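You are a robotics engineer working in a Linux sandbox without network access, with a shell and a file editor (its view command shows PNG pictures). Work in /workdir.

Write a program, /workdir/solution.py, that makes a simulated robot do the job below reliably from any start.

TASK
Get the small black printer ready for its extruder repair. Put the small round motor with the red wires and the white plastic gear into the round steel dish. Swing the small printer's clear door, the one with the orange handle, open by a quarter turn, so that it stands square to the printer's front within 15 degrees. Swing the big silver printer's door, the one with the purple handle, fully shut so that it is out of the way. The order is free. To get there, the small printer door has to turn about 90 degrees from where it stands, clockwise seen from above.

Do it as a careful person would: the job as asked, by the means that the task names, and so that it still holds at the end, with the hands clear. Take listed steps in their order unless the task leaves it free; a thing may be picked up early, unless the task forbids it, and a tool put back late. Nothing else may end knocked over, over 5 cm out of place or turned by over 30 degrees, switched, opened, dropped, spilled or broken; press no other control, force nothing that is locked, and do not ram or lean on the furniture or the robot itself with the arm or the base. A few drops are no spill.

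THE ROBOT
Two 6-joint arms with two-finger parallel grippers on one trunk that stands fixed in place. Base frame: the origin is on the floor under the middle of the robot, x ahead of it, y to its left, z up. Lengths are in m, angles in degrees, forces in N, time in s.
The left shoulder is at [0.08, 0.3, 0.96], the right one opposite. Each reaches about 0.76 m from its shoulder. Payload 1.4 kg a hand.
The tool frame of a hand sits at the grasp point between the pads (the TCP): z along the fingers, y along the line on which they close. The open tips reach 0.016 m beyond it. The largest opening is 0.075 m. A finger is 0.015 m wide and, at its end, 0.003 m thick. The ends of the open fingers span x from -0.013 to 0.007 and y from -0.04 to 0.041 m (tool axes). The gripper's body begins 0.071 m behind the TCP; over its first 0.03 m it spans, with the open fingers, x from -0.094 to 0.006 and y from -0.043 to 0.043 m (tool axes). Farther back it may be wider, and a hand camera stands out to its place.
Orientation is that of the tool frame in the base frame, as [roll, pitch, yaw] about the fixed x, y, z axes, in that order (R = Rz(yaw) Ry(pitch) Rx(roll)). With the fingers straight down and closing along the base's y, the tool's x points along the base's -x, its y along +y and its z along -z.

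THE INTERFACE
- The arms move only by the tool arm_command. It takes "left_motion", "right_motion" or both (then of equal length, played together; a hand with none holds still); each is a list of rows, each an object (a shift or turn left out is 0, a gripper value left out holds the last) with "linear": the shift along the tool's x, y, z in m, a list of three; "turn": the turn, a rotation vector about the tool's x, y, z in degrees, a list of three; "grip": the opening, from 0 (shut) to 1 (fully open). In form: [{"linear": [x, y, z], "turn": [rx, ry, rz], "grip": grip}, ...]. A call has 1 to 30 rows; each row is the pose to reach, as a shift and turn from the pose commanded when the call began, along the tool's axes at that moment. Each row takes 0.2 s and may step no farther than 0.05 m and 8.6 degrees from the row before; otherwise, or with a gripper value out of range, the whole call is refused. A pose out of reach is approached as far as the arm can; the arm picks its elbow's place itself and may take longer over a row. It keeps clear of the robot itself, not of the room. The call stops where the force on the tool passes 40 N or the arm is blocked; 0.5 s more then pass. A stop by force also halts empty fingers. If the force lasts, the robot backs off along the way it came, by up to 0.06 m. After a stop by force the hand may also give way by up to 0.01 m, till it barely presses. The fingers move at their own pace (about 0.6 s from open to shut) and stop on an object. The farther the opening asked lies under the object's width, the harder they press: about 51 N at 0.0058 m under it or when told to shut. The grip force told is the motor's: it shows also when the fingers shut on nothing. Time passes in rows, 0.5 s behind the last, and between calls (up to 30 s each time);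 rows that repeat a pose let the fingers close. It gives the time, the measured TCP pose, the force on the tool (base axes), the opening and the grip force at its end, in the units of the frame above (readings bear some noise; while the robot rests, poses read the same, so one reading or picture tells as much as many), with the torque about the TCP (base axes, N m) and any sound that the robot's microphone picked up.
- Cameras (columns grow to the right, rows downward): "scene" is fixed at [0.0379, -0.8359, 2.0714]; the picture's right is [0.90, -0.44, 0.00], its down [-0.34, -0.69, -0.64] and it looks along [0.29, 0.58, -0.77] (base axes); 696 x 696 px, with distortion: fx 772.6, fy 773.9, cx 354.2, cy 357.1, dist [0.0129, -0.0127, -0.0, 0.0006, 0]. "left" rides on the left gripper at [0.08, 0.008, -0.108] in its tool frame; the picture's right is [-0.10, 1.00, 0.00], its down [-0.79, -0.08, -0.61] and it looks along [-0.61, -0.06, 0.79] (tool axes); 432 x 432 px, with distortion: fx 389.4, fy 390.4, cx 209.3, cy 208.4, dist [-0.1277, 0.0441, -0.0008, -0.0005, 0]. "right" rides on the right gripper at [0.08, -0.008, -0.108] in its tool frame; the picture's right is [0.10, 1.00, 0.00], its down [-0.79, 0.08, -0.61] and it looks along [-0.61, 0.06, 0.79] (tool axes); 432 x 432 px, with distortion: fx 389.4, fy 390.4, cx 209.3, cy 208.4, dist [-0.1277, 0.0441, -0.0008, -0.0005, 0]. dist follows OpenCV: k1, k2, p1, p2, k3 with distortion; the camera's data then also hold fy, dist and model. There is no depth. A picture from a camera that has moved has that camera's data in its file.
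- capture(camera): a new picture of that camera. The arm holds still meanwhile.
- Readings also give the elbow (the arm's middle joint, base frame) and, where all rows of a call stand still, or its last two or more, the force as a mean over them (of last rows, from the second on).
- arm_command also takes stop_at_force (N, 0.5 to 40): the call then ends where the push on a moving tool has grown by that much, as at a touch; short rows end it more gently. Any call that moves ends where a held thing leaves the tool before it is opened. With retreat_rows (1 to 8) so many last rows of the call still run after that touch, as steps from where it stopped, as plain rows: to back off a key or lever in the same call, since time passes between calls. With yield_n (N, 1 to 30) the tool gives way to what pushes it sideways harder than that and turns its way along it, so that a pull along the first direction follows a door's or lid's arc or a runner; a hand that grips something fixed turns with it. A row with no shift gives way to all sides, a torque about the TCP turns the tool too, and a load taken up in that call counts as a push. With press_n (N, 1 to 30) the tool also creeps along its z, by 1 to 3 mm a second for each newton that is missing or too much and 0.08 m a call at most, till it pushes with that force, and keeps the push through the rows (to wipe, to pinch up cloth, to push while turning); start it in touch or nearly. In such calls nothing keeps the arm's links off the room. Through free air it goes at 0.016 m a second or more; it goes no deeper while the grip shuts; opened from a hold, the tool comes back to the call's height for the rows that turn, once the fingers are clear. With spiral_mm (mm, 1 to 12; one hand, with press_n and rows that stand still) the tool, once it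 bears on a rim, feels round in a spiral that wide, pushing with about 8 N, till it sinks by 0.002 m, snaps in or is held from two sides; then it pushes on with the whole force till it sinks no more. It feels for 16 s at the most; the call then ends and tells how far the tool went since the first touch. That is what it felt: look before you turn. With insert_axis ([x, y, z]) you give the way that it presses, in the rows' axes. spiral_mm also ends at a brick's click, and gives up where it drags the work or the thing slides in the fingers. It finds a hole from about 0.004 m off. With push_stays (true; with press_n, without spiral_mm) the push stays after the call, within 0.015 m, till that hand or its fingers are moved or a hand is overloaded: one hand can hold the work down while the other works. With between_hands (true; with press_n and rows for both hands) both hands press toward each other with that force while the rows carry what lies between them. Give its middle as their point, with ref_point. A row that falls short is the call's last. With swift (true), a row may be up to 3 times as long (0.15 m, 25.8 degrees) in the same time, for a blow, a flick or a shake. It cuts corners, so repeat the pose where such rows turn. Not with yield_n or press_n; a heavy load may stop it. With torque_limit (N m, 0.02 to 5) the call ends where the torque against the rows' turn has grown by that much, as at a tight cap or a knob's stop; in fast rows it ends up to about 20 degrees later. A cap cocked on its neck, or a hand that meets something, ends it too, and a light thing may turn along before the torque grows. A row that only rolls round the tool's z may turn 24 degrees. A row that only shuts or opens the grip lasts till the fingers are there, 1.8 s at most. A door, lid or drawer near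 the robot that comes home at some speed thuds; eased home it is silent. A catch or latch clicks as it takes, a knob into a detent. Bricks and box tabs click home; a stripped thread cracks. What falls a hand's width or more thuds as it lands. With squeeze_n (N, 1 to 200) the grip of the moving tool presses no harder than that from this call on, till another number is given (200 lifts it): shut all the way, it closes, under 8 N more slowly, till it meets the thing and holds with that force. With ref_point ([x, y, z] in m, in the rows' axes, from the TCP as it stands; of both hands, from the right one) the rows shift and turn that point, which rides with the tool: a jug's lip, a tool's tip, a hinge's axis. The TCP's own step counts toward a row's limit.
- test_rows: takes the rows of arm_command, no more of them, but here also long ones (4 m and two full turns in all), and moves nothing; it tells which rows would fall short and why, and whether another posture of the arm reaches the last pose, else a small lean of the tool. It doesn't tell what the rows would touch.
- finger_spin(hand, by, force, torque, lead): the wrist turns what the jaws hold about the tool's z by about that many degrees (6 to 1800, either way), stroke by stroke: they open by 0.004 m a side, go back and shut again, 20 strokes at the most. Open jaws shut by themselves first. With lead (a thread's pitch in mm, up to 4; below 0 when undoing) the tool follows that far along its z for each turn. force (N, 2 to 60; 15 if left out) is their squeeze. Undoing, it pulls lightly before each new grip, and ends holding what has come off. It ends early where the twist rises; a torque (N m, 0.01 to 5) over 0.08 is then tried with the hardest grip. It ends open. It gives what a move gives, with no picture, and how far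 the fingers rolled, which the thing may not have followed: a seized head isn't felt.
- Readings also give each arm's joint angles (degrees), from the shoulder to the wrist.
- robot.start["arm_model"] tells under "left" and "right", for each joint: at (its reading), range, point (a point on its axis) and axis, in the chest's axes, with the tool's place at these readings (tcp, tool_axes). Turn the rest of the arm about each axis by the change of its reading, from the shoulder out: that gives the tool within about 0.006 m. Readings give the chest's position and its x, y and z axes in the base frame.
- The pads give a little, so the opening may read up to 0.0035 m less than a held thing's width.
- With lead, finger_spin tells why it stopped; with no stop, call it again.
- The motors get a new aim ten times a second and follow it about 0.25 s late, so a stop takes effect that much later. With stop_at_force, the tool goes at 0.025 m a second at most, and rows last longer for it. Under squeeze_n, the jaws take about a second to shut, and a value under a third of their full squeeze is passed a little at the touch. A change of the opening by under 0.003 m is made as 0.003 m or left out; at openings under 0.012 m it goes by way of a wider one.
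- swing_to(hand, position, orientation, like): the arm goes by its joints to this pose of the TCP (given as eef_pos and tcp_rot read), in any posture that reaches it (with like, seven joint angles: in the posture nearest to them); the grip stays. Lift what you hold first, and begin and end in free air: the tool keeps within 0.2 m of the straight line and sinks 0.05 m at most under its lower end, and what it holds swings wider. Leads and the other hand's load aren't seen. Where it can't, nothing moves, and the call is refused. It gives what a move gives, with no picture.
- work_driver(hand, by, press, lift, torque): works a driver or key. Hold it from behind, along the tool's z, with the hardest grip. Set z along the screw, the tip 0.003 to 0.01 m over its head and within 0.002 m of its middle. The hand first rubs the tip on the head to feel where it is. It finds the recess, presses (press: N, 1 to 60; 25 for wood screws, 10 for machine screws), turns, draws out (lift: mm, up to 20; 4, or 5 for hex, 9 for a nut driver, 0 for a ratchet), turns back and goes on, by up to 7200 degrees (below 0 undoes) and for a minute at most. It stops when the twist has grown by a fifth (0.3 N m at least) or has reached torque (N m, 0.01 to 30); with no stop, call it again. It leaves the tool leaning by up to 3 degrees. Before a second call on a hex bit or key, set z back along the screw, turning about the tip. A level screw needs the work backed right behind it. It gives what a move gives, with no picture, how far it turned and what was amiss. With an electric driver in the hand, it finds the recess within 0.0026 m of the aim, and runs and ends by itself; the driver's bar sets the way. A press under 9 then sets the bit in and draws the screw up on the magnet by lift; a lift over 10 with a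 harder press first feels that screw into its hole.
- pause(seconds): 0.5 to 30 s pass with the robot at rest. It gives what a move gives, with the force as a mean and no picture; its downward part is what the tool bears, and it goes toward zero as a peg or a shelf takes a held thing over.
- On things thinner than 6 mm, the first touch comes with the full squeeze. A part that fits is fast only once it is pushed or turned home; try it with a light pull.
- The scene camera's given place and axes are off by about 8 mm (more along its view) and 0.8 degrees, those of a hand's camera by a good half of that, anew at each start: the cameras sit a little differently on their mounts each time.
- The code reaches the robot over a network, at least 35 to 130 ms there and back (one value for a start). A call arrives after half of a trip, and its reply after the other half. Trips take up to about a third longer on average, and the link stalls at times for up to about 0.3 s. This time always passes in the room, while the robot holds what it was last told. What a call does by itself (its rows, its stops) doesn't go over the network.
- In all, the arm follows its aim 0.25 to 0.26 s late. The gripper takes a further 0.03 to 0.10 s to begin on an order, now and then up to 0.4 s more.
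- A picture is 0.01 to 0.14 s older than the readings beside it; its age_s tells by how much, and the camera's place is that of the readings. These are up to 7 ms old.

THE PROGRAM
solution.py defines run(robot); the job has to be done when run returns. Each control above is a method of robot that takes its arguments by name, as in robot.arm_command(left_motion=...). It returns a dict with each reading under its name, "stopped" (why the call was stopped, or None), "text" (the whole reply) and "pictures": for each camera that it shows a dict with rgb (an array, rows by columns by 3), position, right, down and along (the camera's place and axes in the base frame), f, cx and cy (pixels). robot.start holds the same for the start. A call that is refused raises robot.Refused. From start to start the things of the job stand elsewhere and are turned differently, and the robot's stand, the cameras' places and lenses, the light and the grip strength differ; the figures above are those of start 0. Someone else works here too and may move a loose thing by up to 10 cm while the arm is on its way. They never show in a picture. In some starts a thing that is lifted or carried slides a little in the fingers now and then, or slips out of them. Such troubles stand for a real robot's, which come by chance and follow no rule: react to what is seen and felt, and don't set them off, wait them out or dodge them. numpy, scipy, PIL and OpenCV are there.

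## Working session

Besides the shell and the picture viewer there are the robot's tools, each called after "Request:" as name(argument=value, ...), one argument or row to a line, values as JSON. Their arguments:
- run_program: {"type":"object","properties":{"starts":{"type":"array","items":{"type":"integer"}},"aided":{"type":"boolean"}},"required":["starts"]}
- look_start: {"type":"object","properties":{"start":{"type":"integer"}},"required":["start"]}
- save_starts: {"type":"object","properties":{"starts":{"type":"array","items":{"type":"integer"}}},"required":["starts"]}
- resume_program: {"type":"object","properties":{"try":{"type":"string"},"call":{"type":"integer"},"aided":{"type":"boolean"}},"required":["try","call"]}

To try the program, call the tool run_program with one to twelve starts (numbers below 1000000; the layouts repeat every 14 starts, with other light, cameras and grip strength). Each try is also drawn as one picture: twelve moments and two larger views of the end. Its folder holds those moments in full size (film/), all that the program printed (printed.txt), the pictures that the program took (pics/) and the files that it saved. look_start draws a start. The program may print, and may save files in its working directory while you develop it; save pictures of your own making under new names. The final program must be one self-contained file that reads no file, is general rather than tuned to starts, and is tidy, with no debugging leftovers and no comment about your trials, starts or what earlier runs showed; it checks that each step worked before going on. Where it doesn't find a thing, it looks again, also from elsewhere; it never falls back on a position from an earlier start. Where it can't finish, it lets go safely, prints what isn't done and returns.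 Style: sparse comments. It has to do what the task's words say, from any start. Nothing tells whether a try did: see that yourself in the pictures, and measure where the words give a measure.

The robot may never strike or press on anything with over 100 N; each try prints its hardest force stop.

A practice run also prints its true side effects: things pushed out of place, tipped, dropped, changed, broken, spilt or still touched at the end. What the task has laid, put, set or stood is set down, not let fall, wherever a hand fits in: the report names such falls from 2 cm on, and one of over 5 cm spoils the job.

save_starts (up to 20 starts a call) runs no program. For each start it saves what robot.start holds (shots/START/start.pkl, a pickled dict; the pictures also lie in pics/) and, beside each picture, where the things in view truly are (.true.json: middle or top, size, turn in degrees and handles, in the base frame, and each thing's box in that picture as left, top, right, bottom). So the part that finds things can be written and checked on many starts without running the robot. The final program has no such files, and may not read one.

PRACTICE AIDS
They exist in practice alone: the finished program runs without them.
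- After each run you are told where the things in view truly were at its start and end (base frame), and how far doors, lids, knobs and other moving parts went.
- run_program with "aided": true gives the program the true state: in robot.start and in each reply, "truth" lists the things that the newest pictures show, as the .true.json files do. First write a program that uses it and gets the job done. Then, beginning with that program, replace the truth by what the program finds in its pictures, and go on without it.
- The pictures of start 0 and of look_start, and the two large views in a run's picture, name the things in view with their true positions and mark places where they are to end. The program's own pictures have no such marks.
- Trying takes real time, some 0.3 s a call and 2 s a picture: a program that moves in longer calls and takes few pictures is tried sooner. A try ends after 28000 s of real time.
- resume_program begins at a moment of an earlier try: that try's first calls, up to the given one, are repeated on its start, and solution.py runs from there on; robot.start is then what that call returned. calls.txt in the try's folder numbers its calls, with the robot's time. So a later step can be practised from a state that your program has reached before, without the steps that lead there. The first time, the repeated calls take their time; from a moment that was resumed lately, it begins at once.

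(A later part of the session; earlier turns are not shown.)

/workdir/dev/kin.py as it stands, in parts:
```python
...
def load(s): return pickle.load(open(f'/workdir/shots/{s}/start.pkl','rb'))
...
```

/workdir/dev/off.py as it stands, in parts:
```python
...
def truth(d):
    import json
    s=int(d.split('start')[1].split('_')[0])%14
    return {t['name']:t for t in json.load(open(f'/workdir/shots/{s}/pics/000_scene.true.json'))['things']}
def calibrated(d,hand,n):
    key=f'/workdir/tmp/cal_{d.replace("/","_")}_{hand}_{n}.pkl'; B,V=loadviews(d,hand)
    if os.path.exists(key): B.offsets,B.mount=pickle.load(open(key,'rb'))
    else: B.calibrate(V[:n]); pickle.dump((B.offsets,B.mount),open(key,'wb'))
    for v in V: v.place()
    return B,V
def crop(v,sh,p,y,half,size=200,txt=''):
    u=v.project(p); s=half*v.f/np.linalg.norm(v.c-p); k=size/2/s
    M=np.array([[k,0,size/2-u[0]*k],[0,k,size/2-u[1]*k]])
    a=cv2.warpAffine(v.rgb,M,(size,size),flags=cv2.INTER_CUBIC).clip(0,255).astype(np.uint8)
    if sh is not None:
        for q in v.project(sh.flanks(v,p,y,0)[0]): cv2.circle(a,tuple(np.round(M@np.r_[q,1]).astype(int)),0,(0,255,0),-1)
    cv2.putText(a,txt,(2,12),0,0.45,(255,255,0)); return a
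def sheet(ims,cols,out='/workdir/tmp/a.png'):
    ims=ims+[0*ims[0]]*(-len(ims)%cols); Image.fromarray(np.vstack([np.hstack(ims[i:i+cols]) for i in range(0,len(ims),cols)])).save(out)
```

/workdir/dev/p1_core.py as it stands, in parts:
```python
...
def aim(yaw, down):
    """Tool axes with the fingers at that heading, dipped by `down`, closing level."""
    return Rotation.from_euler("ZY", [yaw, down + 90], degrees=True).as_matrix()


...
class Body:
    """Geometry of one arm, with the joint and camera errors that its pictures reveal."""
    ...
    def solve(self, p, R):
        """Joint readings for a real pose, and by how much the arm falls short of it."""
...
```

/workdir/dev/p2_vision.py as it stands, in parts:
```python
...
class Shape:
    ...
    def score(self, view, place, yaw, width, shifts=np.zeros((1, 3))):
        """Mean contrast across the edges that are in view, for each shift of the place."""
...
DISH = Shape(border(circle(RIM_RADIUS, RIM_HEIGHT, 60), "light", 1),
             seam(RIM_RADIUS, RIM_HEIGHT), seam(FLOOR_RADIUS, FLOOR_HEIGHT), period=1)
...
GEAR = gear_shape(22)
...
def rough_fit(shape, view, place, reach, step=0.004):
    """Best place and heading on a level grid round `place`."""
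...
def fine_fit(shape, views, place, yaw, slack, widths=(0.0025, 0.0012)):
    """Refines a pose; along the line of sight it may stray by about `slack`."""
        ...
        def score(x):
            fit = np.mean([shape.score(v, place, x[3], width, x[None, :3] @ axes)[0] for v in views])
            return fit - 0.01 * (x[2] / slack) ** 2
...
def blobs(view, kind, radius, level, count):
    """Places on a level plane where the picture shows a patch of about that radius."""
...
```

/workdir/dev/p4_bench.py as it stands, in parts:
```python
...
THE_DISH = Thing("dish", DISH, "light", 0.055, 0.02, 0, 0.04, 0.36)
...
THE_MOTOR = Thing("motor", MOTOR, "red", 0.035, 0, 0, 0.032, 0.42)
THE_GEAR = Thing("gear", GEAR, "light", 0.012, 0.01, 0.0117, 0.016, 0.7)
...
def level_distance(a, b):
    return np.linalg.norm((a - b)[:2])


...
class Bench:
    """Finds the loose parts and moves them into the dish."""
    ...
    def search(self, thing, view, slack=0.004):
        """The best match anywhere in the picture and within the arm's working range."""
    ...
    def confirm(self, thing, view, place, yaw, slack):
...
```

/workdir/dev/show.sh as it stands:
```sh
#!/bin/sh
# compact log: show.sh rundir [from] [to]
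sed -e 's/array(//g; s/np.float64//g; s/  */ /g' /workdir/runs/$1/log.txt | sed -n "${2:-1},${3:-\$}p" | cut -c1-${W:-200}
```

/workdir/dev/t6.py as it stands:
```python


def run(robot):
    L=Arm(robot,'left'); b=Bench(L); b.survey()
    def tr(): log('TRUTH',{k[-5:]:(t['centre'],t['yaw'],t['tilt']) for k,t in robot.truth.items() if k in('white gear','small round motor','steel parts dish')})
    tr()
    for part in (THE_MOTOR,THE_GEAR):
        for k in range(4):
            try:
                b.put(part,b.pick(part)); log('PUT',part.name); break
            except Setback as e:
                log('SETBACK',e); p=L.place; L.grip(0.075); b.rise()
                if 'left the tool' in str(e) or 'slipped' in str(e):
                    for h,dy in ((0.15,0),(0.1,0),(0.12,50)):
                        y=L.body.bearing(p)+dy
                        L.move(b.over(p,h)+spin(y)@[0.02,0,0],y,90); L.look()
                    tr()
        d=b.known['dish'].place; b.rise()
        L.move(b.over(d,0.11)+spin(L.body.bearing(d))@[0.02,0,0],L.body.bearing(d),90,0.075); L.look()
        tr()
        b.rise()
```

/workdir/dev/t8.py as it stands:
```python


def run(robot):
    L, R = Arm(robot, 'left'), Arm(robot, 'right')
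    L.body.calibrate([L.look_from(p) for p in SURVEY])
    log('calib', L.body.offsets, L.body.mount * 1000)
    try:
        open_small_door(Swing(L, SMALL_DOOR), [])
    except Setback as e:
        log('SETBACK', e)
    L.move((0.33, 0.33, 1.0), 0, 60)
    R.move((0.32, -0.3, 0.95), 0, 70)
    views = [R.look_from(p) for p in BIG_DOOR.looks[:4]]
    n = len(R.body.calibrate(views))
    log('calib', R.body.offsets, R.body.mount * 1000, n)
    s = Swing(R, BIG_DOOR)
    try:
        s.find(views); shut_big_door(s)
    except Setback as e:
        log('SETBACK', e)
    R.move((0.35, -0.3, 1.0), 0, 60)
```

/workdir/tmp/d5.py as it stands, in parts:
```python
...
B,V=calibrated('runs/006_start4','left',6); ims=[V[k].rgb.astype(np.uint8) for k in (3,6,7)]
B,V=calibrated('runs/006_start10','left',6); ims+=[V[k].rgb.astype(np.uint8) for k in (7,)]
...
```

Request:
run_program(
  starts=[0,1,2,3,5,6,7,11],
  aided=true,
)

```text
start 0: the program ran to its end; ended at 65 s after 41 calls; force stops 0; side effects: none; picture: runs/011_start0/film.png
truly, at the start (base frame, m): small round motor middle [0.483, 0.139, 0.76], turned -37.0 degrees; steel parts dish middle [0.39, 0.231, 0.766], turned 140.0 degrees; white gear middle [0.267, 0.283, 0.757], turned -53.0 degrees; small printer door middle [0.762, 0.281, 1.002], turned to 0.0 degrees (shut 0.0, open 115.0); big printer door middle [0.682, -0.415, 1.038], turned to 70.0 degrees (shut 0.0, open 160.0); glue stick middle [0.414, 0.428, 0.798], turned -45.0 degrees; label maker power button middle [0.569, 0.354, 0.79], slid to -0.0 (shut 0.0, open 0.002); label maker middle [0.582, 0.322, 0.775], turned -31.0 degrees; printed block middle [0.417, 0.502, 0.76], turned -45.0 degrees; label maker print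 button middle [0.617, 0.325, 0.79], slid to -0.0 (shut 0.0, open 0.002); filament end middle [0.349, 0.498, 0.752], turned -37.0 degrees; steel drive gear middle [0.586, 0.171, 0.754], turned -15.0 degrees; printer print button middle [0.64, -0.223, 0.796], slid to -0.0 (shut 0.0, open 0.002); printer heat button middle [0.654, -0.237, 0.796], slid to -0.0 (shut 0.0, open 0.002); purple spacer middle [0.62, 0.17, 0.753], turned -3.0 degrees; printer home button middle [0.669, -0.251, 0.796], slid to -0.0 (shut 0.0, open 0.002)
truly, at the end (base frame, m): small round motor middle [0.483, 0.139, 0.76], turned -37.0 degrees; steel parts dish middle [0.39, 0.231, 0.766], turned 140.0 degrees; white gear middle [0.392, 0.23, 0.768], turned -53.0 degrees; small printer door middle [0.762, 0.281, 1.002], turned to 0.0 degrees (shut 0.0, open 115.0); big printer door middle [0.682, -0.415, 1.038], turned to 70.0 degrees (shut 0.0, open 160.0); glue stick middle [0.414, 0.428, 0.798], turned -45.0 degrees; 6 mm screw middle [0.555, 0.13, 0.752], turned -9.0 degrees; label maker power button middle [0.569, 0.354, 0.79], slid to -0.0 (shut 0.0, open 0.002); steel drive gear middle [0.586, 0.171, 0.754], turned -15.0 degrees; steel pin middle [0.582, 0.138, 0.751], turned -55.0 degrees; steel pin middle [0.59, 0.151, 0.751], turned -25.0 degrees; steel pin middle [0.59, 0.143, 0.751], turned -31.0 degrees; label maker middle [0.582, 0.322, 0.775], turned -31.0 degrees; 34 mm screw middle [0.55, 0.076, 0.752], turned 96.0 degrees; 10 mm screw middle [0.578, 0.098, 0.752], turned -74.0 degrees; 10 mm screw middle [0.572, 0.091, 0.752], turned -59.0 degrees
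truly, parts that move: small printer door turns from 0 (shut) to 115 (open) degrees: 0 at the start, 0 to 0 on the way, 0 at the end; big printer door turns from 0 (shut) to 160 (open) degrees: 70 at the start, 70 to 70 on the way, 70 at the end; label maker power button slides from 0 (shut) to 2 (open) mm: -0 at the start, -0 to -0 on the way, -0 at the end; label maker print button slides from 0 (shut) to 2 (open) mm: -0 at the start, -0 to -0 on the way, -0 at the end; printer print button slides from 0 (shut) to 2 (open) mm: -0 at the start, -0 to -0 on the way, -0 at the end; printer heat button slides from 0 (shut) to 2 (open) mm: -0 at the start, -0 to -0 on the way, -0 at the end; printer home button slides from 0 (shut) to 2 (open) mm: -0 at the start, -0 to -0 on the way, -0 at the end; press handle slides from 0 (shut) to 58 (open) mm: -0 at the start, -0 to -0 on the way, -0 at the end

start 1: the program ran to its end; ended at 78 s after 58 calls; force stops 0; side effects: none; picture: runs/011_start1/film.png
truly, at the start (base frame, m): small round motor middle [0.455, 0.083, 0.76], turned 102.0 degrees; steel parts dish middle [0.396, 0.233, 0.766], turned 41.0 degrees; white gear middle [0.258, 0.393, 0.757], turned 98.0 degrees; small printer door middle [0.762, 0.281, 1.002], turned to 0.0 degrees (shut 0.0, open 115.0); big printer door middle [0.682, -0.415, 1.038], turned to 70.0 degrees (shut 0.0, open 160.0); glue stick middle [0.414, 0.428, 0.798], turned -45.0 degrees; label maker power button middle [0.569, 0.354, 0.79], slid to -0.0 (shut 0.0, open 0.002); label maker middle [0.582, 0.322, 0.775], turned -31.0 degrees; printed block middle [0.417, 0.502, 0.76], turned -45.0 degrees; label maker print button middle [0.617, 0.325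, 0.79], slid to -0.0 (shut 0.0, open 0.002); printer print button middle [0.64, -0.223, 0.796], slid to -0.0 (shut 0.0, open 0.002); printer heat button middle [0.654, -0.237, 0.796], slid to -0.0 (shut 0.0, open 0.002); printed block middle [0.361, 0.559, 0.76], turned -45.0 degrees; printer home button middle [0.669, -0.251, 0.796], slid to -0.0 (shut 0.0, open 0.002); 34 mm screw middle [0.55, 0.076, 0.752], turned 96.0 degrees; shim ring middle [0.542, 0.07, 0.75], turned -35.0 degrees
truly, at the end (base frame, m): small round motor middle [0.394, 0.227, 0.771], turned 99.0 degrees; steel parts dish middle [0.396, 0.233, 0.766], turned 41.0 degrees; white gear middle [0.384, 0.215, 0.768], turned 52.0 degrees; small printer door middle [0.762, 0.281, 1.002], turned to 0.0 degrees (shut 0.0, open 115.0); big printer door middle [0.682, -0.415, 1.038], turned to 70.0 degrees (shut 0.0, open 160.0); glue stick middle [0.414, 0.428, 0.798], turned -45.0 degrees; 6 mm screw middle [0.555, 0.13, 0.752], turned -9.0 degrees; steel drive gear middle [0.586, 0.171, 0.754], turned -15.0 degrees; steel pin middle [0.582, 0.138, 0.751], turned -55.0 degrees; steel pin middle [0.59, 0.151, 0.751], turned -25.0 degrees; label maker middle [0.582, 0.322, 0.775], turned -31.0 degrees; steel pin middle [0.59, 0.143, 0.751], turned -31.0 degrees; label maker print button middle [0.617, 0.325, 0.79], slid to -0.0 (shut 0.0, open 0.002); purple spacer middle [0.62, 0.17, 0.753], turned -3.0 degrees; printer print button middle [0.64, -0.223, 0.796], slid to -0.0 (shut 0.0, open 0.002); printer heat button middle [0.654, -0.237, 0.796], slid to -0.0 (shut 0.0, open 0.002)
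truly, parts that move: small printer door turns from 0 (shut) to 115 (open) degrees: 0 at the start, 0 to 0 on the way, 0 at the end; big printer door turns from 0 (shut) to 160 (open) degrees: 70 at the start, 70 to 70 on the way, 70 at the end; label maker power button slides from 0 (shut) to 2 (open) mm: -0 at the start, -0 to -0 on the way, -0 at the end; label maker print button slides from 0 (shut) to 2 (open) mm: -0 at the start, -0 to -0 on the way, -0 at the end; printer print button slides from 0 (shut) to 2 (open) mm: -0 at the start, -0 to -0 on the way, -0 at the end; printer heat button slides from 0 (shut) to 2 (open) mm: -0 at the start, -0 to -0 on the way, -0 at the end; printer home button slides from 0 (shut) to 2 (open) mm: -0 at the start, -0 to -0 on the way, -0 at the end; press handle slides from 0 (shut) to 58 (open) mm: -0 at the start, -0 to -0 on the way, -0 at the end

start 2: the program ran to its end; ended at 88 s after 59 calls; force stops 0; side effects: none; picture: runs/011_start2/film.png
truly, at the start (base frame, m): small round motor middle [0.425, 0.129, 0.76], turned -143.0 degrees; steel parts dish middle [0.32, 0.186, 0.766], turned -140.0 degrees; white gear middle [0.253, 0.49, 0.757], turned 116.0 degrees; small printer door middle [0.727, 0.316, 1.002], turned to 0.0 degrees (shut 0.0, open 115.0); big printer door middle [0.646, -0.379, 1.038], turned to 70.0 degrees (shut 0.0, open 160.0); glue stick middle [0.378, 0.463, 0.798], turned -45.0 degrees; label maker power button middle [0.533, 0.389, 0.79], slid to -0.0 (shut 0.0, open 0.002); label maker middle [0.547, 0.357, 0.775], turned -31.0 degrees; label maker print button middle [0.582, 0.36, 0.79], slid to -0.0 (shut 0.0, open 0.002); steel drive gear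 middle [0.551, 0.206, 0.754], turned -15.0 degrees; purple spacer middle [0.584, 0.205, 0.753], turned -3.0 degrees; printer heat button middle [0.619, -0.202, 0.796], slid to -0.0 (shut 0.0, open 0.002); 12 mm screw middle [0.488, 0.102, 0.752], turned -163.0 degrees; 10 mm screw middle [0.537, 0.126, 0.752], turned -59.0 degrees; 34 mm screw middle [0.514, 0.112, 0.752], turned 96.0 degrees; shim ring middle [0.506, 0.106, 0.75], turned -35.0 degrees
truly, at the end (base frame, m): small round motor middle [0.326, 0.186, 0.771], turned -143.0 degrees; steel parts dish middle [0.32, 0.186, 0.766], turned -140.0 degrees; white gear middle [0.35, 0.181, 0.768], turned -5.0 degrees; small printer door middle [0.727, 0.316, 1.002], turned to 0.0 degrees (shut 0.0, open 115.0); big printer door middle [0.646, -0.379, 1.038], turned to 70.0 degrees (shut 0.0, open 160.0); 12 mm screw middle [0.488, 0.102, 0.752], turned -163.0 degrees; 3 mm screw middle [0.482, 0.077, 0.752], turned 36.0 degrees; 12 mm screw middle [0.486, 0.073, 0.752], turned 69.0 degrees; 6 mm screw middle [0.519, 0.165, 0.752], turned -9.0 degrees; 11 mm screw middle [0.494, 0.083, 0.752], turned -24.0 degrees; 6 mm screw middle [0.498, 0.09, 0.752], turned 36.0 degrees; shim ring middle [0.506, 0.106, 0.75], turned -35.0 degrees; 4 mm screw middle [0.493, 0.076, 0.752], turned 71.0 degrees; 34 mm screw middle [0.514, 0.112, 0.752], turned 96.0 degrees; 9 mm screw middle [0.495, 0.07, 0.752], turned 44.0 degrees; 7 mm screw middle [0.48, 0.045, 0.752], turned -168.0 degrees
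truly, parts that move: small printer door turns from 0 (shut) to 115 (open) degrees: 0 at the start, 0 to 0 on the way, 0 at the end; big printer door turns from 0 (shut) to 160 (open) degrees: 70 at the start, 70 to 70 on the way, 70 at the end; label maker power button slides from 0 (shut) to 2 (open) mm: -0 at the start, -0 to -0 on the way, -0 at the end; label maker print button slides from 0 (shut) to 2 (open) mm: -0 at the start, -0 to -0 on the way, -0 at the end; printer heat button slides from 0 (shut) to 2 (open) mm: -0 at the start, -0 to -0 on the way, -0 at the end; printer home button slides from 0 (shut) to 2 (open) mm: -0 at the start, -0 to -0 on the way, -0 at the end; printer bed button slides from 0 (shut) to 2 (open) mm: -0 at the start, -0 to -0 on the way, -0 at the end; printer light button slides from 0 (shut) to 2 (open) mm: -0 at the start, -0 to -0 on the way, -0 at the end

start 3: the program ran to its end; ended at 105 s after 72 calls; force stops 0; side effects: none; picture: runs/011_start3/film.png
truly, at the start (base frame, m): small round motor middle [0.412, 0.025, 0.76], turned -149.0 degrees; steel parts dish middle [0.291, 0.151, 0.766], turned 84.0 degrees; white gear middle [0.328, 0.332, 0.757], turned 127.0 degrees; small printer door middle [0.762, 0.21, 1.002], turned to 0.0 degrees (shut 0.0, open 115.0); big printer door middle [0.682, -0.485, 1.038], turned to 70.0 degrees (shut 0.0, open 160.0); glue stick middle [0.414, 0.357, 0.798], turned -45.0 degrees; large brass insert middle [0.417, 0.431, 0.772], slid to 0.0 (shut 0.0, open 0.006); printed block middle [0.417, 0.431, 0.76], turned -45.0 degrees; filament end middle [0.349, 0.428, 0.752], turned -37.0 degrees; label maker power button middle [0.569, 0.283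, 0.79], slid to -0.0 (shut 0.0, open 0.002); printed block middle [0.361, 0.488, 0.76], turned -45.0 degrees; label maker middle [0.582, 0.251, 0.775], turned -31.0 degrees; label maker print button middle [0.617, 0.254, 0.79], slid to -0.0 (shut 0.0, open 0.002); printer print button middle [0.64, -0.294, 0.796], slid to -0.0 (shut 0.0, open 0.002); brass standoff middle [0.536, -0.105, 0.752], turned -113.0 degrees; printer heat button middle [0.654, -0.308, 0.796], slid to -0.0 (shut 0.0, open 0.002)
truly, at the end (base frame, m): small round motor middle [0.299, 0.146, 0.771], turned -150.0 degrees; steel parts dish middle [0.291, 0.151, 0.766], turned 84.0 degrees; white gear middle [0.328, 0.332, 0.757], turned 127.0 degrees; small printer door middle [0.762, 0.21, 1.002], turned to 0.0 degrees (shut 0.0, open 115.0); big printer door middle [0.682, -0.485, 1.038], turned to 70.0 degrees (shut 0.0, open 160.0); glue stick middle [0.414, 0.357, 0.798], turned -45.0 degrees; printer print button middle [0.64, -0.294, 0.796], slid to -0.0 (shut 0.0, open 0.002); brass standoff middle [0.536, -0.105, 0.752], turned -113.0 degrees; printer heat button middle [0.654, -0.308, 0.796], slid to -0.0 (shut 0.0, open 0.002); threaded rod middle [0.643, -0.173, 0.95], turned to -0.0 degrees (shut 0.0, open 360.0); printer home button middle [0.669, -0.321, 0.796], slid to -0.0 (shut 0.0, open 0.002); 16 mm screw middle [0.52, -0.071, 0.752], turned -22.0 degrees; 7 mm screw middle [0.516, -0.061, 0.752], turned -168.0 degrees; 6 mm screw middle [0.555, 0.059, 0.752], turned -9.0 degrees; 12 mm screw middle [0.524, -0.004, 0.752], turned -163.0 degrees; 13 mm screw middle [0.526, -0.06, 0.752], turned -70.0 degrees
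truly, parts that move: small printer door turns from 0 (shut) to 115 (open) degrees: 0 at the start, 0 to 0 on the way, 0 at the end; big printer door turns from 0 (shut) to 160 (open) degrees: 70 at the start, 70 to 70 on the way, 70 at the end; large brass insert slides from 0 (shut) to 6 (open) mm: 0 at the start, 0 to 0 on the way, 0 at the end; label maker power button slides from 0 (shut) to 2 (open) mm: -0 at the start, -0 to -0 on the way, -0 at the end; label maker print button slides from 0 (shut) to 2 (open) mm: -0 at the start, -0 to -0 on the way, -0 at the end; printer print button slides from 0 (shut) to 2 (open) mm: -0 at the start, -0 to -0 on the way, -0 at the end; printer heat button slides from 0 (shut) to 2 (open) mm: -0 at the start, -0 to -0 on the way, -0 at the end; threaded rod turns from 0 (shut) to 360 (open) degrees: -0 at the start, -0 to -0 on the way, -0 at the end

start 5: the program ran to its end; ended at 90 s after 60 calls; force stops 0; side effects: none; picture: runs/011_start5/film.png
truly, at the start (base frame, m): small round motor middle [0.464, 0.023, 0.76], turned 85.0 degrees; steel parts dish middle [0.308, 0.176, 0.766], turned 156.0 degrees; white gear middle [0.297, 0.4, 0.757], turned 134.0 degrees; small printer door middle [0.762, 0.21, 1.002], turned to 0.0 degrees (shut 0.0, open 115.0); big printer door middle [0.682, -0.485, 1.038], turned to 70.0 degrees (shut 0.0, open 160.0); glue stick middle [0.414, 0.357, 0.798], turned -45.0 degrees; large brass insert middle [0.417, 0.431, 0.772], slid to 0.0 (shut 0.0, open 0.006); printed block middle [0.417, 0.431, 0.76], turned -45.0 degrees; filament end middle [0.349, 0.428, 0.752], turned -37.0 degrees; label maker power button middle [0.569, 0.283, 0.79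], slid to -0.0 (shut 0.0, open 0.002); label maker middle [0.582, 0.251, 0.775], turned -31.0 degrees; printed block middle [0.361, 0.488, 0.76], turned -45.0 degrees; label maker print button middle [0.617, 0.254, 0.79], slid to -0.0 (shut 0.0, open 0.002); printer print button middle [0.64, -0.294, 0.796], slid to -0.0 (shut 0.0, open 0.002); printer heat button middle [0.654, -0.308, 0.796], slid to -0.0 (shut 0.0, open 0.002); brass standoff middle [0.536, -0.105, 0.752], turned -113.0 degrees
truly, at the end (base frame, m): small round motor middle [0.303, 0.173, 0.771], turned 85.0 degrees; steel parts dish middle [0.307, 0.176, 0.766], turned 156.0 degrees; white gear middle [0.293, 0.163, 0.771], turned 101.0 degrees; small printer door middle [0.762, 0.21, 1.002], turned to 0.0 degrees (shut 0.0, open 115.0); big printer door middle [0.682, -0.485, 1.038], turned to 70.0 degrees (shut 0.0, open 160.0); glue stick middle [0.414, 0.357, 0.798], turned -45.0 degrees; printer print button middle [0.64, -0.294, 0.796], slid to -0.0 (shut 0.0, open 0.002); printer heat button middle [0.654, -0.308, 0.796], slid to -0.0 (shut 0.0, open 0.002); brass standoff middle [0.536, -0.105, 0.752], turned -113.0 degrees; threaded rod middle [0.643, -0.173, 0.95], turned to -0.0 degrees (shut 0.0, open 360.0); 16 mm screw middle [0.52, -0.071, 0.752], turned -22.0 degrees; 6 mm screw middle [0.555, 0.059, 0.752], turned -9.0 degrees; 13 mm screw middle [0.526, -0.06, 0.752], turned -70.0 degrees; 12 mm screw middle [0.524, -0.004, 0.752], turned -163.0 degrees; printed block middle [0.417, 0.431, 0.76], turned -45.0 degrees; steel drive gear middle [0.586, 0.1, 0.754], turned -15.0 degrees
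truly, parts that move: small printer door turns from 0 (shut) to 115 (open) degrees: 0 at the start, 0 to 0 on the way, 0 at the end; big printer door turns from 0 (shut) to 160 (open) degrees: 70 at the start, 70 to 70 on the way, 70 at the end; large brass insert slides from 0 (shut) to 6 (open) mm: 0 at the start, 0 to 0 on the way, 0 at the end; label maker power button slides from 0 (shut) to 2 (open) mm: -0 at the start, -0 to -0 on the way, -0 at the end; label maker print button slides from 0 (shut) to 2 (open) mm: -0 at the start, -0 to -0 on the way, -0 at the end; printer print button slides from 0 (shut) to 2 (open) mm: -0 at the start, -0 to -0 on the way, -0 at the end; printer heat button slides from 0 (shut) to 2 (open) mm: -0 at the start, -0 to -0 on the way, -0 at the end; threaded rod turns from 0 (shut) to 360 (open) degrees: -0 at the start, -0 to -0 on the way, -0 at the end

start 6: the program ran to its end; ended at 87 s after 66 calls; force stops 0; side effects: none; picture: runs/011_start6/film.png
truly, at the start (base frame, m): small round motor middle [0.433, 0.189, 0.76], turned 118.0 degrees; steel parts dish middle [0.317, 0.26, 0.766], turned 39.0 degrees; white gear middle [0.378, 0.431, 0.757], turned 13.0 degrees; small printer door middle [0.762, 0.352, 1.002], turned to 0.0 degrees (shut 0.0, open 115.0); big printer door middle [0.682, -0.344, 1.038], turned to 70.0 degrees (shut 0.0, open 160.0); glue stick middle [0.414, 0.499, 0.798], turned -45.0 degrees; label maker power button middle [0.569, 0.425, 0.79], slid to -0.0 (shut 0.0, open 0.002); steel drive gear middle [0.586, 0.241, 0.754], turned -15.0 degrees; steel pin middle [0.582, 0.208, 0.751], turned -55.0 degrees; 12 mm screw middle [0.524, 0.137, 0.752],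 turned -163.0 degrees; steel pin middle [0.59, 0.221, 0.751], turned -25.0 degrees; steel pin middle [0.59, 0.214, 0.751], turned -31.0 degrees; label maker middle [0.582, 0.393, 0.775], turned -31.0 degrees; label maker print button middle [0.617, 0.395, 0.79], slid to -0.0 (shut 0.0, open 0.002); 6 mm screw middle [0.534, 0.126, 0.752], turned 36.0 degrees; 3 mm screw middle [0.517, 0.112, 0.752], turned 36.0 degrees
truly, at the end (base frame, m): small round motor middle [0.314, 0.256, 0.771], turned 115.0 degrees; steel parts dish middle [0.317, 0.26, 0.766], turned 39.0 degrees; white gear middle [0.305, 0.227, 0.768], turned -61.0 degrees; small printer door middle [0.762, 0.352, 1.002], turned to 0.0 degrees (shut 0.0, open 115.0); big printer door middle [0.682, -0.344, 1.038], turned to 70.0 degrees (shut 0.0, open 160.0); 12 mm screw middle [0.524, 0.137, 0.752], turned -163.0 degrees; 6 mm screw middle [0.555, 0.201, 0.752], turned -9.0 degrees; glue stick middle [0.414, 0.499, 0.798], turned -45.0 degrees; 6 mm screw middle [0.534, 0.126, 0.752], turned 36.0 degrees; 11 mm screw middle [0.53, 0.118, 0.752], turned -24.0 degrees; 12 mm screw middle [0.521, 0.109, 0.752], turned 69.0 degrees; shim ring middle [0.542, 0.141, 0.75], turned -35.0 degrees; 34 mm screw middle [0.55, 0.147, 0.752], turned 96.0 degrees; 9 mm screw middle [0.53, 0.105, 0.752], turned 44.0 degrees; 11 mm screw middle [0.544, 0.12, 0.752], turned 172.0 degrees; steel drive gear middle [0.586, 0.241, 0.754], turned -15.0 degrees
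truly, parts that move: small printer door turns from 0 (shut) to 115 (open) degrees: 0 at the start, 0 to 0 on the way, 0 at the end; big printer door turns from 0 (shut) to 160 (open) degrees: 70 at the start, 70 to 70 on the way, 70 at the end; label maker power button slides from 0 (shut) to 2 (open) mm: -0 at the start, -0 to -0 on the way, -0 at the end; label maker print button slides from 0 (shut) to 2 (open) mm: -0 at the start, -0 to -0 on the way, -0 at the end; large brass insert slides from 0 (shut) to 6 (open) mm: 0 at the start, 0 to 0 on the way, 0 at the end; printer home button slides from 0 (shut) to 2 (open) mm: -0 at the start, -0 to -0 on the way, -0 at the end; printer bed button slides from 0 (shut) to 2 (open) mm: -0 at the start, -0 to -0 on the way, -0 at the end; printer light button slides from 0 (shut) to 2 (open) mm: -0 at the start, -0 to -0 on the way, -0 at the end

start 7: the program ran to its end; ended at 80 s after 58 calls; force stops 0; side effects: none; picture: runs/011_start7/film.png
truly, at the start (base frame, m): small round motor middle [0.465, 0.047, 0.76], turned -146.0 degrees; steel parts dish middle [0.375, 0.127, 0.766], turned -135.0 degrees; white gear middle [0.401, 0.263, 0.757], turned -33.0 degrees; small printer door middle [0.762, 0.21, 1.002], turned to 0.0 degrees (shut 0.0, open 115.0); big printer door middle [0.682, -0.485, 1.038], turned to 70.0 degrees (shut 0.0, open 160.0); glue stick middle [0.414, 0.357, 0.798], turned -45.0 degrees; large brass insert middle [0.417, 0.431, 0.772], slid to 0.0 (shut 0.0, open 0.006); printed block middle [0.417, 0.431, 0.76], turned -45.0 degrees; filament end middle [0.349, 0.428, 0.752], turned -37.0 degrees; label maker power button middle [0.569, 0.283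, 0.79], slid to -0.0 (shut 0.0, open 0.002); printed block middle [0.361, 0.488, 0.76], turned -45.0 degrees; label maker middle [0.582, 0.251, 0.775], turned -31.0 degrees; label maker print button middle [0.617, 0.254, 0.79], slid to -0.0 (shut 0.0, open 0.002); printer print button middle [0.64, -0.294, 0.796], slid to -0.0 (shut 0.0, open 0.002); printer heat button middle [0.654, -0.308, 0.796], slid to -0.0 (shut 0.0, open 0.002); brass standoff middle [0.536, -0.105, 0.752], turned -113.0 degrees
truly, at the end (base frame, m): small round motor middle [0.38, 0.128, 0.771], turned -128.0 degrees; steel parts dish middle [0.375, 0.127, 0.766], turned -135.0 degrees; white gear middle [0.405, 0.126, 0.768], turned 6.0 degrees; small printer door middle [0.762, 0.21, 1.002], turned to 0.0 degrees (shut 0.0, open 115.0); big printer door middle [0.682, -0.485, 1.038], turned to 70.0 degrees (shut 0.0, open 160.0); 6 mm screw middle [0.555, 0.059, 0.752], turned -9.0 degrees; 12 mm screw middle [0.524, -0.004, 0.752], turned -163.0 degrees; shim ring middle [0.542, -0.001, 0.75], turned -35.0 degrees; 3 mm screw middle [0.517, -0.03, 0.752], turned 36.0 degrees; steel drive gear middle [0.586, 0.1, 0.754], turned -15.0 degrees; 6 mm screw middle [0.534, -0.016, 0.752], turned 36.0 degrees; 34 mm screw middle [0.55, 0.006, 0.752], turned 96.0 degrees; 11 mm screw middle [0.53, -0.023, 0.752], turned -24.0 degrees; steel pin middle [0.582, 0.067, 0.751], turned -55.0 degrees; 12 mm screw middle [0.521, -0.033, 0.752], turned 69.0 degrees; steel pin middle [0.59, 0.08, 0.751], turned -25.0 degrees
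truly, parts that move: small printer door turns from 0 (shut) to 115 (open) degrees: 0 at the start, 0 to 0 on the way, 0 at the end; big printer door turns from 0 (shut) to 160 (open) degrees: 70 at the start, 70 to 70 on the way, 70 at the end; large brass insert slides from 0 (shut) to 6 (open) mm: 0 at the start, 0 to 0 on the way, 0 at the end; label maker power button slides from 0 (shut) to 2 (open) mm: -0 at the start, -0 to -0 on the way, -0 at the end; label maker print button slides from 0 (shut) to 2 (open) mm: -0 at the start, -0 to -0 on the way, -0 at the end; printer print button slides from 0 (shut) to 2 (open) mm: -0 at the start, -0 to -0 on the way, -0 at the end; printer heat button slides from 0 (shut) to 2 (open) mm: -0 at the start, -0 to -0 on the way, -0 at the end; press handle slides from 0 (shut) to 58 (open) mm: -0 at the start, -0 to -0 on the way, -0 at the end

start 11: the program ran to its end; ended at 91 s after 60 calls; force stops 0; side effects: none; picture: runs/011_start11/film.png
truly, at the start (base frame, m): small round motor middle [0.485, 0.118, 0.76], turned -93.0 degrees; steel parts dish middle [0.424, 0.24, 0.766], turned -45.0 degrees; white gear middle [0.328, 0.303, 0.757], turned 92.0 degrees; small printer door middle [0.762, 0.281, 1.002], turned to 0.0 degrees (shut 0.0, open 115.0); big printer door middle [0.682, -0.415, 1.038], turned to 70.0 degrees (shut 0.0, open 160.0); glue stick middle [0.414, 0.428, 0.798], turned -45.0 degrees; label maker power button middle [0.569, 0.354, 0.79], slid to -0.0 (shut 0.0, open 0.002); label maker middle [0.582, 0.322, 0.775], turned -31.0 degrees; label maker print button middle [0.617, 0.325, 0.79], slid to -0.0 (shut 0.0, open 0.002); steel drive gear middle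 [0.586, 0.171, 0.754], turned -15.0 degrees; printer print button middle [0.64, -0.223, 0.796], slid to -0.0 (shut 0.0, open 0.002); printer heat button middle [0.654, -0.237, 0.796], slid to -0.0 (shut 0.0, open 0.002); printer home button middle [0.669, -0.251, 0.796], slid to -0.0 (shut 0.0, open 0.002); purple spacer middle [0.62, 0.17, 0.753], turned -3.0 degrees; printer bed button middle [0.683, -0.264, 0.796], slid to -0.0 (shut 0.0, open 0.002); 12 mm screw middle [0.524, 0.066, 0.752], turned -163.0 degrees
truly, at the end (base frame, m): small round motor middle [0.419, 0.249, 0.771], turned -23.0 degrees; steel parts dish middle [0.424, 0.24, 0.766], turned -45.0 degrees; white gear middle [0.426, 0.274, 0.768], turned 83.0 degrees; small printer door middle [0.762, 0.281, 1.002], turned to 0.0 degrees (shut 0.0, open 115.0); big printer door middle [0.682, -0.415, 1.038], turned to 70.0 degrees (shut 0.0, open 160.0); label maker power button middle [0.569, 0.354, 0.79], slid to -0.0 (shut 0.0, open 0.002); steel drive gear middle [0.586, 0.171, 0.754], turned -15.0 degrees; label maker middle [0.582, 0.322, 0.775], turned -31.0 degrees; steel pin middle [0.59, 0.151, 0.751], turned -25.0 degrees; steel pin middle [0.582, 0.138, 0.751], turned -55.0 degrees; steel pin middle [0.59, 0.143, 0.751], turned -31.0 degrees; 12 mm screw middle [0.524, 0.066, 0.752], turned -163.0 degrees; purple spacer middle [0.62, 0.17, 0.753], turned -3.0 degrees; 6 mm screw middle [0.534, 0.055, 0.752], turned 36.0 degrees; 11 mm screw middle [0.53, 0.047, 0.752], turned -24.0 degrees; 3 mm screw middle [0.517, 0.041, 0.752], turned 36.0 degrees
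truly, parts that move: small printer door turns from 0 (shut) to 115 (open) degrees: 0 at the start, 0 to 0 on the way, 0 at the end; big printer door turns from 0 (shut) to 160 (open) degrees: 70 at the start, 70 to 70 on the way, 70 at the end; label maker power button slides from 0 (shut) to 2 (open) mm: -0 at the start, -0 to -0 on the way, -0 at the end; label maker print button slides from 0 (shut) to 2 (open) mm: -0 at the start, -0 to -0 on the way, -0 at the end; printer print button slides from 0 (shut) to 2 (open) mm: -0 at the start, -0 to -0 on the way, -0 at the end; printer heat button slides from 0 (shut) to 2 (open) mm: -0 at the start, -0 to -0 on the way, -0 at the end; printer home button slides from 0 (shut) to 2 (open) mm: -0 at the start, -0 to -0 on the way, -0 at the end; printer bed button slides from 0 (shut) to 2 (open) mm: -0 at the start, -0 to -0 on the way, -0 at the end
```

```bash
cd /workdir
for s in 0 1 2 3 5 6 7 11; do echo "== $s"; W=210 dev/show.sh 011_start$s | grep 'SETBACK\|^miss\|^spots\|^grasp\|^find\|^level' | sed 's/^spots \(.\{60\}\).*/spots \1/; s/^\(level .\{6\}\).*/\1/' | tr '\n' ';'; echo; done
```

```text
== 0
level 0.7486;SETBACK the motor is out of reach;SETBACK the motor is out of reach;SETBACK the motor is out of reach;SETBACK the motor is out of reach;grasp gear 0.3 -52 90;miss [-1.1 -0.1 -0. ];spots [(19, -112), (19, -92), (20, -72), (20, -52), (20, -32), (19;spots [(20, -52)];miss [0.2 0.9 0.7];
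== 1
level 0.7420;grasp motor 0.1 -57 90;miss [-0.6 -0.5 -1.4];spots [(9, -117), (8, -97), (9, -77), (10, -57), (10, -37), (9, -1;spots [(10, -57)];miss [0.1 0.1 1.2];grasp gear 0.6 98 90;miss [ 0.4 0.7 -0.6];spots [(1, -82), (0, -62), (-1, -42), (-2, -22), (-2, -2), (0, 18);spots [(4, 58)];miss [-0.5 0.1 3.1];
== 2
level 0.7453;grasp motor 3.4 57 90;miss [-0.4 0.7 -0. ];spots [(7, -123), (7, -103), (7, -83), (8, -63), (8, -43), (8, -23;spots [(10, 57)];miss [ 0.2 -0.5 1.8];grasp gear 0.6 116 90;miss [-0.1 -0.7 -0.8];spots [(-3, -64), (0, -44), (2, -24), (3, -4), (3, 16), (1, 36), (;spots [(5, -4)];miss [-0. -0.6 -0.2];
== 3
level 0.7449;grasp motor 0.8 -128 90;miss [-1.4 -1.2 -0.9];spots [(6, -128), (6, -108), (6, -88), (5, -68), (5, -48), (4, -28;spots [(6, -128)];miss [0.7 0. 0.4];grasp gear 0.4 -55 90;SETBACK the gear is not where it was;find gear Sighting(place=[0.3, 0.3, 0.8]), yaw=(125.37162329304994), score=(0.7429821632606682));grasp gear 0.4 -55 90;SETBACK the gear is not where it was;find gear Sighting(place=[0.3, 0.3, 0.8]), yaw=(124.98490163039651), score=(0.7533645296569014));grasp gear 0.4 -55 90;SETBACK the gear is not where it was;find gear Sighting(place=[0.3, 0.3, 0.8]), yaw=(125.97773876536513), score=(0.7526347669603886));grasp gear 0.4 -54 90;SETBACK the gear is not where it was;
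== 5
level 0.7516;grasp motor 5.2 77 90;miss [-1.3 0.3 -0.4];spots [(4, -103), (5, -83), (5, -63), (6, -43), (7, -23), (6, -3),;spots [(8, 77)];miss [0.2 0. 0.7];grasp gear 1.3 134 90;miss [-0.5 0. 0.7];spots [(-4, -46), (-3, -26), (-2, -6), (1, 14), (1, 34), (2, 54), ;spots [(3, 74)];miss [-0.3 -0.9 6. ];
== 6
level 0.7468;grasp motor 0.1 -41 90;SETBACK the motor is not where it was;grasp motor 0.1 -46 90;miss [-0.5 0.2 0. ];spots [(9, -106), (10, -86), (9, -66), (10, -46), (10, -26), (9, -;spots [(10, -46)];miss [-1.1 -0.2 0.5];grasp gear 3.9 -7 90;miss [ 0.9 -0.7 -0.9];spots [(4, -107), (3, -87), (2, -67), (2, -47), (1, -27), (1, -7),;spots [(6, -107)];miss [-1. 0.3 2. ];
== 7
level 0.7511;grasp motor 3.0 44 90;miss [ 0.3 -0.4 -0.3];spots [(8, -116), (8, -96), (9, -76), (9, -56), (9, -36), (9, -16);spots [(11, 64)];miss [-0.3 -0.1 1.9];grasp gear 0.1 -37 90;miss [-0.4 -0. 0.1];spots [(1, -117), (1, -97), (-1, -77), (0, -57), (4, -37), (4, -17;spots [(6, 3)];miss [-0.5 -0.2 2.7];
== 11
level 0.7399;grasp motor 0.2 -70 90;miss [ 0.8 -0.3 0.2];spots [(5, -110), (6, -90), (6, -70), (6, -50), (5, -30), (5, -10);find dish Sighting(place=[0.4, 0.2, 0.7]), yaw=(3.30182475992018), score=(0.40097812650526726));spots [(5, -70)];miss [ 6. -2.1 1.8];grasp gear 0.9 93 90;miss [-0.5 -0.7 -0.2];spots [(-2, -87), (-2, -67), (-1, -47), (-1, -27), (0, -7), (-1, 1;spots [(3, 93)];miss [ 3.8 -0. 2.6];
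```

```bash
cd /workdir; W=150 dev/show.sh 011_start3 | grep -A8 -m1 'grasp gear'; W=170 dev/show.sh 011_start11 | grep -B6 -A14 'find dish'; W=300 dev/show.sh 011_start11 | grep '^level\|^dish'; cat > tmp/q.py <<'E'
exec(open('/workdir/dev/off.py').read())
st=pickle.load(open('/workdir/shots/0/start.pkl','rb')); B=Body(st,'left')
for z in (0.9,0.84,0.77):
    print(z,[(d,B.solve(np.array([.483,.139,z]),aim(-17,d))[0].round(),round(1000*B.solve(np.array([.483,.139,z]),aim(-17,d))[1],1)) for d in (90,80)])
E
python3 tmp/q.py;  W=300 dev/show.sh 011_start0 | grep '^motor\|^calib'
```

```text
grasp gear 0.4 -55 90
 [37] l t59.8 n5 at [325.1 324.4 903.9] lag [-0.4 0.1 -1.5] [0.4 0.4 0.1] yaw -55 dn 90 F [ 4.8 -1.1 0.6] gap 43.8 
 [38] l t61.0 n3 at [324.6 325.6 849.3] lag [-0.9 1.3 4.5] [ 0.4 -0.4 -0.1] yaw -55 dn 90 F [-2.5 -0.7 1.7] gap 43.8 
 [39] cap 10 left
recheck gear None
SETBACK the gear is not where it was
 [40] l t63.1 n2 at [324.1 325.5 849. ] lag [-1.4 1.2 4.2] [ 0.4 -0.3 -0.1] yaw -55 dn 90 F [ 1.8 -1. 1.3] gap 75.0 
 [41] l t64.1 n2 at [319.5 325.9 901. ] lag [-4.7 0.4 -4.4] [ 0.5 0.6 -0.1] yaw -55 dn 90 F [-1.3 -0.4 -1.5] gap 75.0 
 [42] l t67.4 n14 at [262.3 302.5 978.6] lag [ 2.3 2.5 -1.4] [ 0.4 -0.1 -0.5] yaw 40 dn 100 F [-0.4 -0.2 -0.6] gap 75.0 
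 [26] cap 8 left
recheck dish None
recheck dish None
 [27] l t49.6 n2 at [419.6 226.5 890.4] lag [-4.9 0.6 -6.6] [0.4 0.9 0.2] yaw -70 dn 90 F [-1. 1. -4.5] gap 35.1 
 [28] l t52.4 n11 at [359.4 299.3 972.7] lag [-0.5 -0.7 -7.2] [-0.1 0.9 -0.7] yaw 0 dn 90 F [ 0.7 0.4 -2.5] gap 35.1 
 [29] cap 9 left
find dish Sighting(place=[0.4, 0.2, 0.7]), yaw=(3.30182475992018), score=(0.40097812650526726))
spots [(5, -70)]
 [30] l t56.9 n17 at [422.7 234.3 808.3] lag [-2.7 2.5 1.1] [-0.2 0.4 -0.3] yaw 0 dn 90 F [-3.1 1.1 -0.4] gap 35.1 
 [31] l t58.0 n2 at [428.3 230.6 788.2] lag [1.1 2.3 3.3] [-0.3 -0.2 -0.3] yaw 0 dn 90 F [-1.9 0.8 0. ] gap 35.1 
 [32] l t59.0 n2 at [430.7 228.8 777.7] lag [7.1 0.2 4.9] [-0.5 -1.3 -0.3] yaw 0 dn 90 F [-0.2 0.4 0.9] gap 35.1 
miss [ 6. -2.1 1.8]
 [33] l t60.2 n2 at [429.2 228.8 777.1] lag [5.6 0.2 4.3] [-0.3 -1. -0.4] yaw 0 dn 90 F [-0.1 0.5 1.3] gap 47.1 
 [34] l t61.5 n3 at [425.8 229.6 811.9] lag [-3.2 0.8 -5.1] [ 0. 1. -0.4] yaw 0 dn 90 F [ 2.2 0.1 -2.8] gap 47.1 
PUT motor
 [35] l t62.7 n3 at [423.3 230.2 889.5] lag [-2.4 0.6 -7.3] [ 0.1 1.3 -0.4] yaw 0 dn 90 F [-0.8 0.7 -2.2] gap 47.1 
 [36] l t63.8 n2 at [441.9 233.8 858.5] lag [-3.3 -0.4 1.5] [0. 0.1 0.3] yaw -10 dn 90 F [-6.6 1.6 -0.2] gap 75.0 
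 [37] cap 10 left
TRUTH {'motor': ([0.419, 0.249, 0.771], -23.0, 0), ' dish': ([0.424, 0.24, 0.766], -45.0, 0), ' gear': ([0.328, 0.303, 0.757], 92.0, 22)}
 [38] l t65.0 n2 at [438.6 234.2 889. ] lag [-3.1 0.4 -7.9] [0.2 1.1 0.2] yaw -10 dn 90 F [ 0.6 0.6 -2.6] gap 75.0 
grasp gear 0.9 93 90
level 0.7399704803850696 [([431.5, 231.1, 741.2]), (0.38)), ([425.4, 235.2, 743.3]), (0.49)), ([424.3, 234.2, 742.7]), (0.46)), ([425.2, 239.1, 742.1]), (0.57)), ([422.2, 236.4, 749.3]), (0.64)), ([423.4, 237.4, 748.9]), (0.56))]
dish [([430.5, 231.8, 742.9]), 8, (0.4)), ([425.3, 235.3, 743.5]), 5, (0.49)), ([424.4, 234.2, 742.4]), 2, (0.46)), ([425.3, 239. , 742.1]), 4, (0.57)), ([422.4, 236.4, 749. ]), 16, (0.61)), ([424.1, 236.8, 746.7]), 6, (0.52))]
0.9 [(90, array([20., 59., 35., 86., 90.,  3.]), np.float64(1.3)), (80, array([21., 44., 62., 65., 91.,  4.]), np.float64(0.0))]
0.84 [(90, array([20., 58., 49., 72., 90.,  3.]), np.float64(0.0)), (80, array([21., 46., 72., 53., 91.,  4.]), np.float64(0.0))]
0.77 [(90, array([20., 63., 57., 60., 90.,  3.]), np.float64(0.0)), (80, array([21., 52., 78., 41., 91.,  4.]), np.float64(0.0))]
calib [ 0. 0. 0.3 -0.9 1. -0.6] [ 0.1 -0.8 -7.3] 96
motor [([487.6, 124.6, 751.5]), -36, (0.74)), ([486.9, 123.9, 752.9]), -36, (0.76)), ([488.7, 124. , 752.4]), -36, (0.73))]
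```

```bash
cd /workdir; cat > tmp/q.py <<'E'
exec(open('/workdir/dev/off.py').read())
def log(*a): pass
ims=[]
B,V=calibrated('runs/011_start11','left',6); v=V[8]
p=np.array([.4225,.2364,.745]); r=rough_fit(DISH,v,p,0.024); f=fine_fit(DISH,[v],r[0],r[1],0.008); print(r[0]*1000,r[2],f[0]*1000,f[2]); ims.append(crop(v,DISH,f[0],f[1],0.09,400))
v=V[4]; r=rough_fit(DISH,v,p,0.024); f=fine_fit(DISH,[v],r[0],r[1],0.008); print(f[0]*1000,f[2]); ims.append(crop(v,DISH,f[0],f[1],0.09,400))
B,V=calibrated('runs/011_start3','left',6); v=V[10]
p=np.array([.3246,.3256,.7567]); r=rough_fit(GEAR,v,p,0.024); f=fine_fit(GEAR,[v],r[0],r[1],0.002); print(r[0]*1000,r[1:],f[0]*1000,f[1:]); ims.append(crop(v,GEAR,f[0],f[1],0.04,400))
sheet(ims,3)
E
python3 tmp/q.py
```

```text
[430.5 236.4 745. ] 0.16467367423638674 [428.2 236.9 747.1] 0.3313056097821485
[422.5 236.5 748.8] 0.6306188574545948
[328.6 321.6 756.7] (np.int64(120), np.float64(0.6948218646583842)) [333.  324.  756.6] (np.float64(128.93898791054636), np.float64(0.7133301015512482))
```

View /workdir/tmp/a.png

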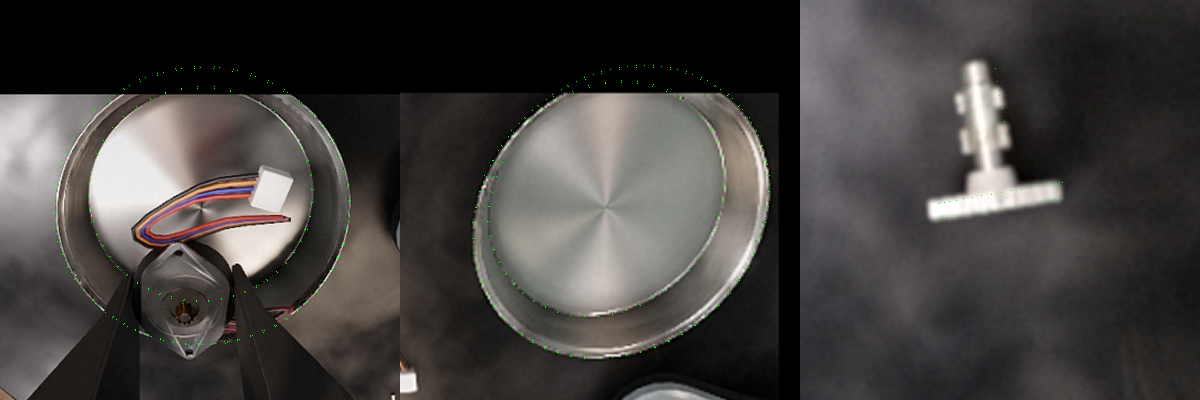

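```bash
cd /workdir; cat > tmp/q.py <<'E'
exec(open('/workdir/dev/off.py').read())
def log(*a): pass
import re
part=sys.argv[1]
for d in sorted(glob.glob('runs/011_*')+glob.glob('runs/007_*')):
    B,V=calibrated(d,'left',6); txt=open(d+'/log.txt').read(); out=[]
    lvl=float(re.search(r'level (\S+)',txt).group(1))
    for m in re.finditer(r'cap (\d+) left\nrecheck (\w+) (.*)',txt):
        i,name=int(m.group(1)),m.group(2)
        if name!=part: continue
        v=V[i]; th={'dish':THE_DISH,'gear':THE_GEAR,'motor':THE_MOTOR}[name]
        t=v.truth.get({'dish':'steel parts dish','gear':'white gear','motor':'small round motor'}[name])
        if not t: out.append(f'{i}:-'); continue
        p=np.r_[t['centre'][:2],lvl+th.rise]
        r=rough_fit(th.shape,v,p,0.03); f=fine_fit(th.shape,[v],r[0],r[1],0.008 if name!='gear' else 0.002)
        best=0
        if name=='dish':
            ticks=np.arange(-.12,.121,.004); sh=np.stack(np.meshgrid(ticks,ticks,[0.]),-1).reshape(-1,3); sh=sh[np.linalg.norm(sh,axis=1)>0.03]
            sc=DISH.score(v,f[0],0,0.0032,sh); best=max(fine_fit(DISH,[v],f[0]+sh[j],0,0.008)[2] for j in np.argsort(-sc)[:3])
            out.append(f'{i}:{f[2]:.2f}/{best:.2f} (rough {r[2]:.2f}/{sc.max():.2f})')
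        else:
            fs=[fine_fit(th.shape,[v],*rough_fit(th.shape,v,np.r_[q[:2],lvl+th.rise],th.spread)[:2],0.004) for q in blobs(v,th.colour,th.size,lvl+th.height,10) if level_distance(q,f[0])>0.045]
            out.append(f'{i}:{f[2]:.2f}/{max([x[2] for x in fs]+[0]):.2f}'+('' if Bench(None).confirm(th._replace(sure=0) if name!='gear' else th,v,r[0],r[1],0.002) else 'X'))
    print(part,d[5:],' '.join(out),flush=True)
E
(python3 tmp/q.py dish; python3 tmp/q.py motor) > tmp/l.txt & sleep 45; python3 tmp/q.py gear > tmp/r.txt; wait; cat tmp/l.txt tmp/r.txt
```

```text
dish 007_start10 8:0.61/0.12 (rough 0.36/0.16) 13:0.47/0.14 (rough 0.25/0.13)
dish 007_start8 36:0.55/0.12 (rough 0.37/0.12)
dish 011_start0 9:0.63/0.13 (rough 0.50/0.13)
dish 011_start1 8:0.57/0.14 (rough 0.29/0.13) 12:0.63/0.22 (rough 0.54/0.20)
dish 011_start11 8:0.32/0.14 (rough 0.16/0.14) 13:0.48/0.14 (rough 0.38/0.13)
dish 011_start2 8:0.57/0.15 (rough 0.37/0.17) 12:0.44/0.14 (rough 0.23/0.13)
dish 011_start3 8:0.18/0.23 (rough 0.16/0.17)
dish 011_start5 8:0.58/0.12 (rough 0.38/0.14) 12:0.62/0.12 (rough 0.40/0.11)
dish 011_start6 10:0.44/0.13 (rough 0.30/0.13) 14:0.59/0.14 (rough 0.26/0.15)
dish 011_start7 8:0.60/0.14 (rough 0.40/0.11) 12:0.51/0.15 (rough 0.36/0.15)
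motor 007_start10 6:0.66/0.25 7:0.62/0.00
motor 007_start8 6:0.73/0.31 7:0.72/0.20
motor 011_start0 
motor 011_start1 6:0.72/0.18 7:0.64/0.37
motor 011_start11 6:0.79/0.30 7:0.70/0.23
motor 011_start2 6:0.72/0.25 7:0.72/0.25
motor 011_start3 6:0.70/0.19 7:0.76/0.25
motor 011_start5 6:0.75/0.21 7:0.75/0.00
motor 011_start6 6:0.73/0.10 7:0.75/0.22 8:0.75/0.28 9:0.68/0.18
motor 011_start7 6:0.73/0.30 7:0.67/0.31
gear 007_start10 11:0.72/0.52 12:0.66/0.45X
gear 007_start8 34:0.71/0.41 35:0.65/0.45X
gear 011_start0 7:0.80/0.50 8:0.78/0.41
gear 011_start1 10:0.81/0.49 11:0.79/0.38
gear 011_start11 11:0.81/0.49 12:0.79/0.48
gear 011_start2 10:0.81/0.46 11:0.80/0.53
gear 011_start3 10:0.71/0.50 12:0.72/0.53 13:0.68/0.49X 15:0.71/0.49 16:0.66/0.49X 18:0.72/0.49
gear 011_start5 10:0.84/0.52 11:0.78/0.43
gear 011_start6 12:0.82/0.53 13:0.80/0.60
gear 011_start7 10:0.81/0.46 11:0.77/0.56
```

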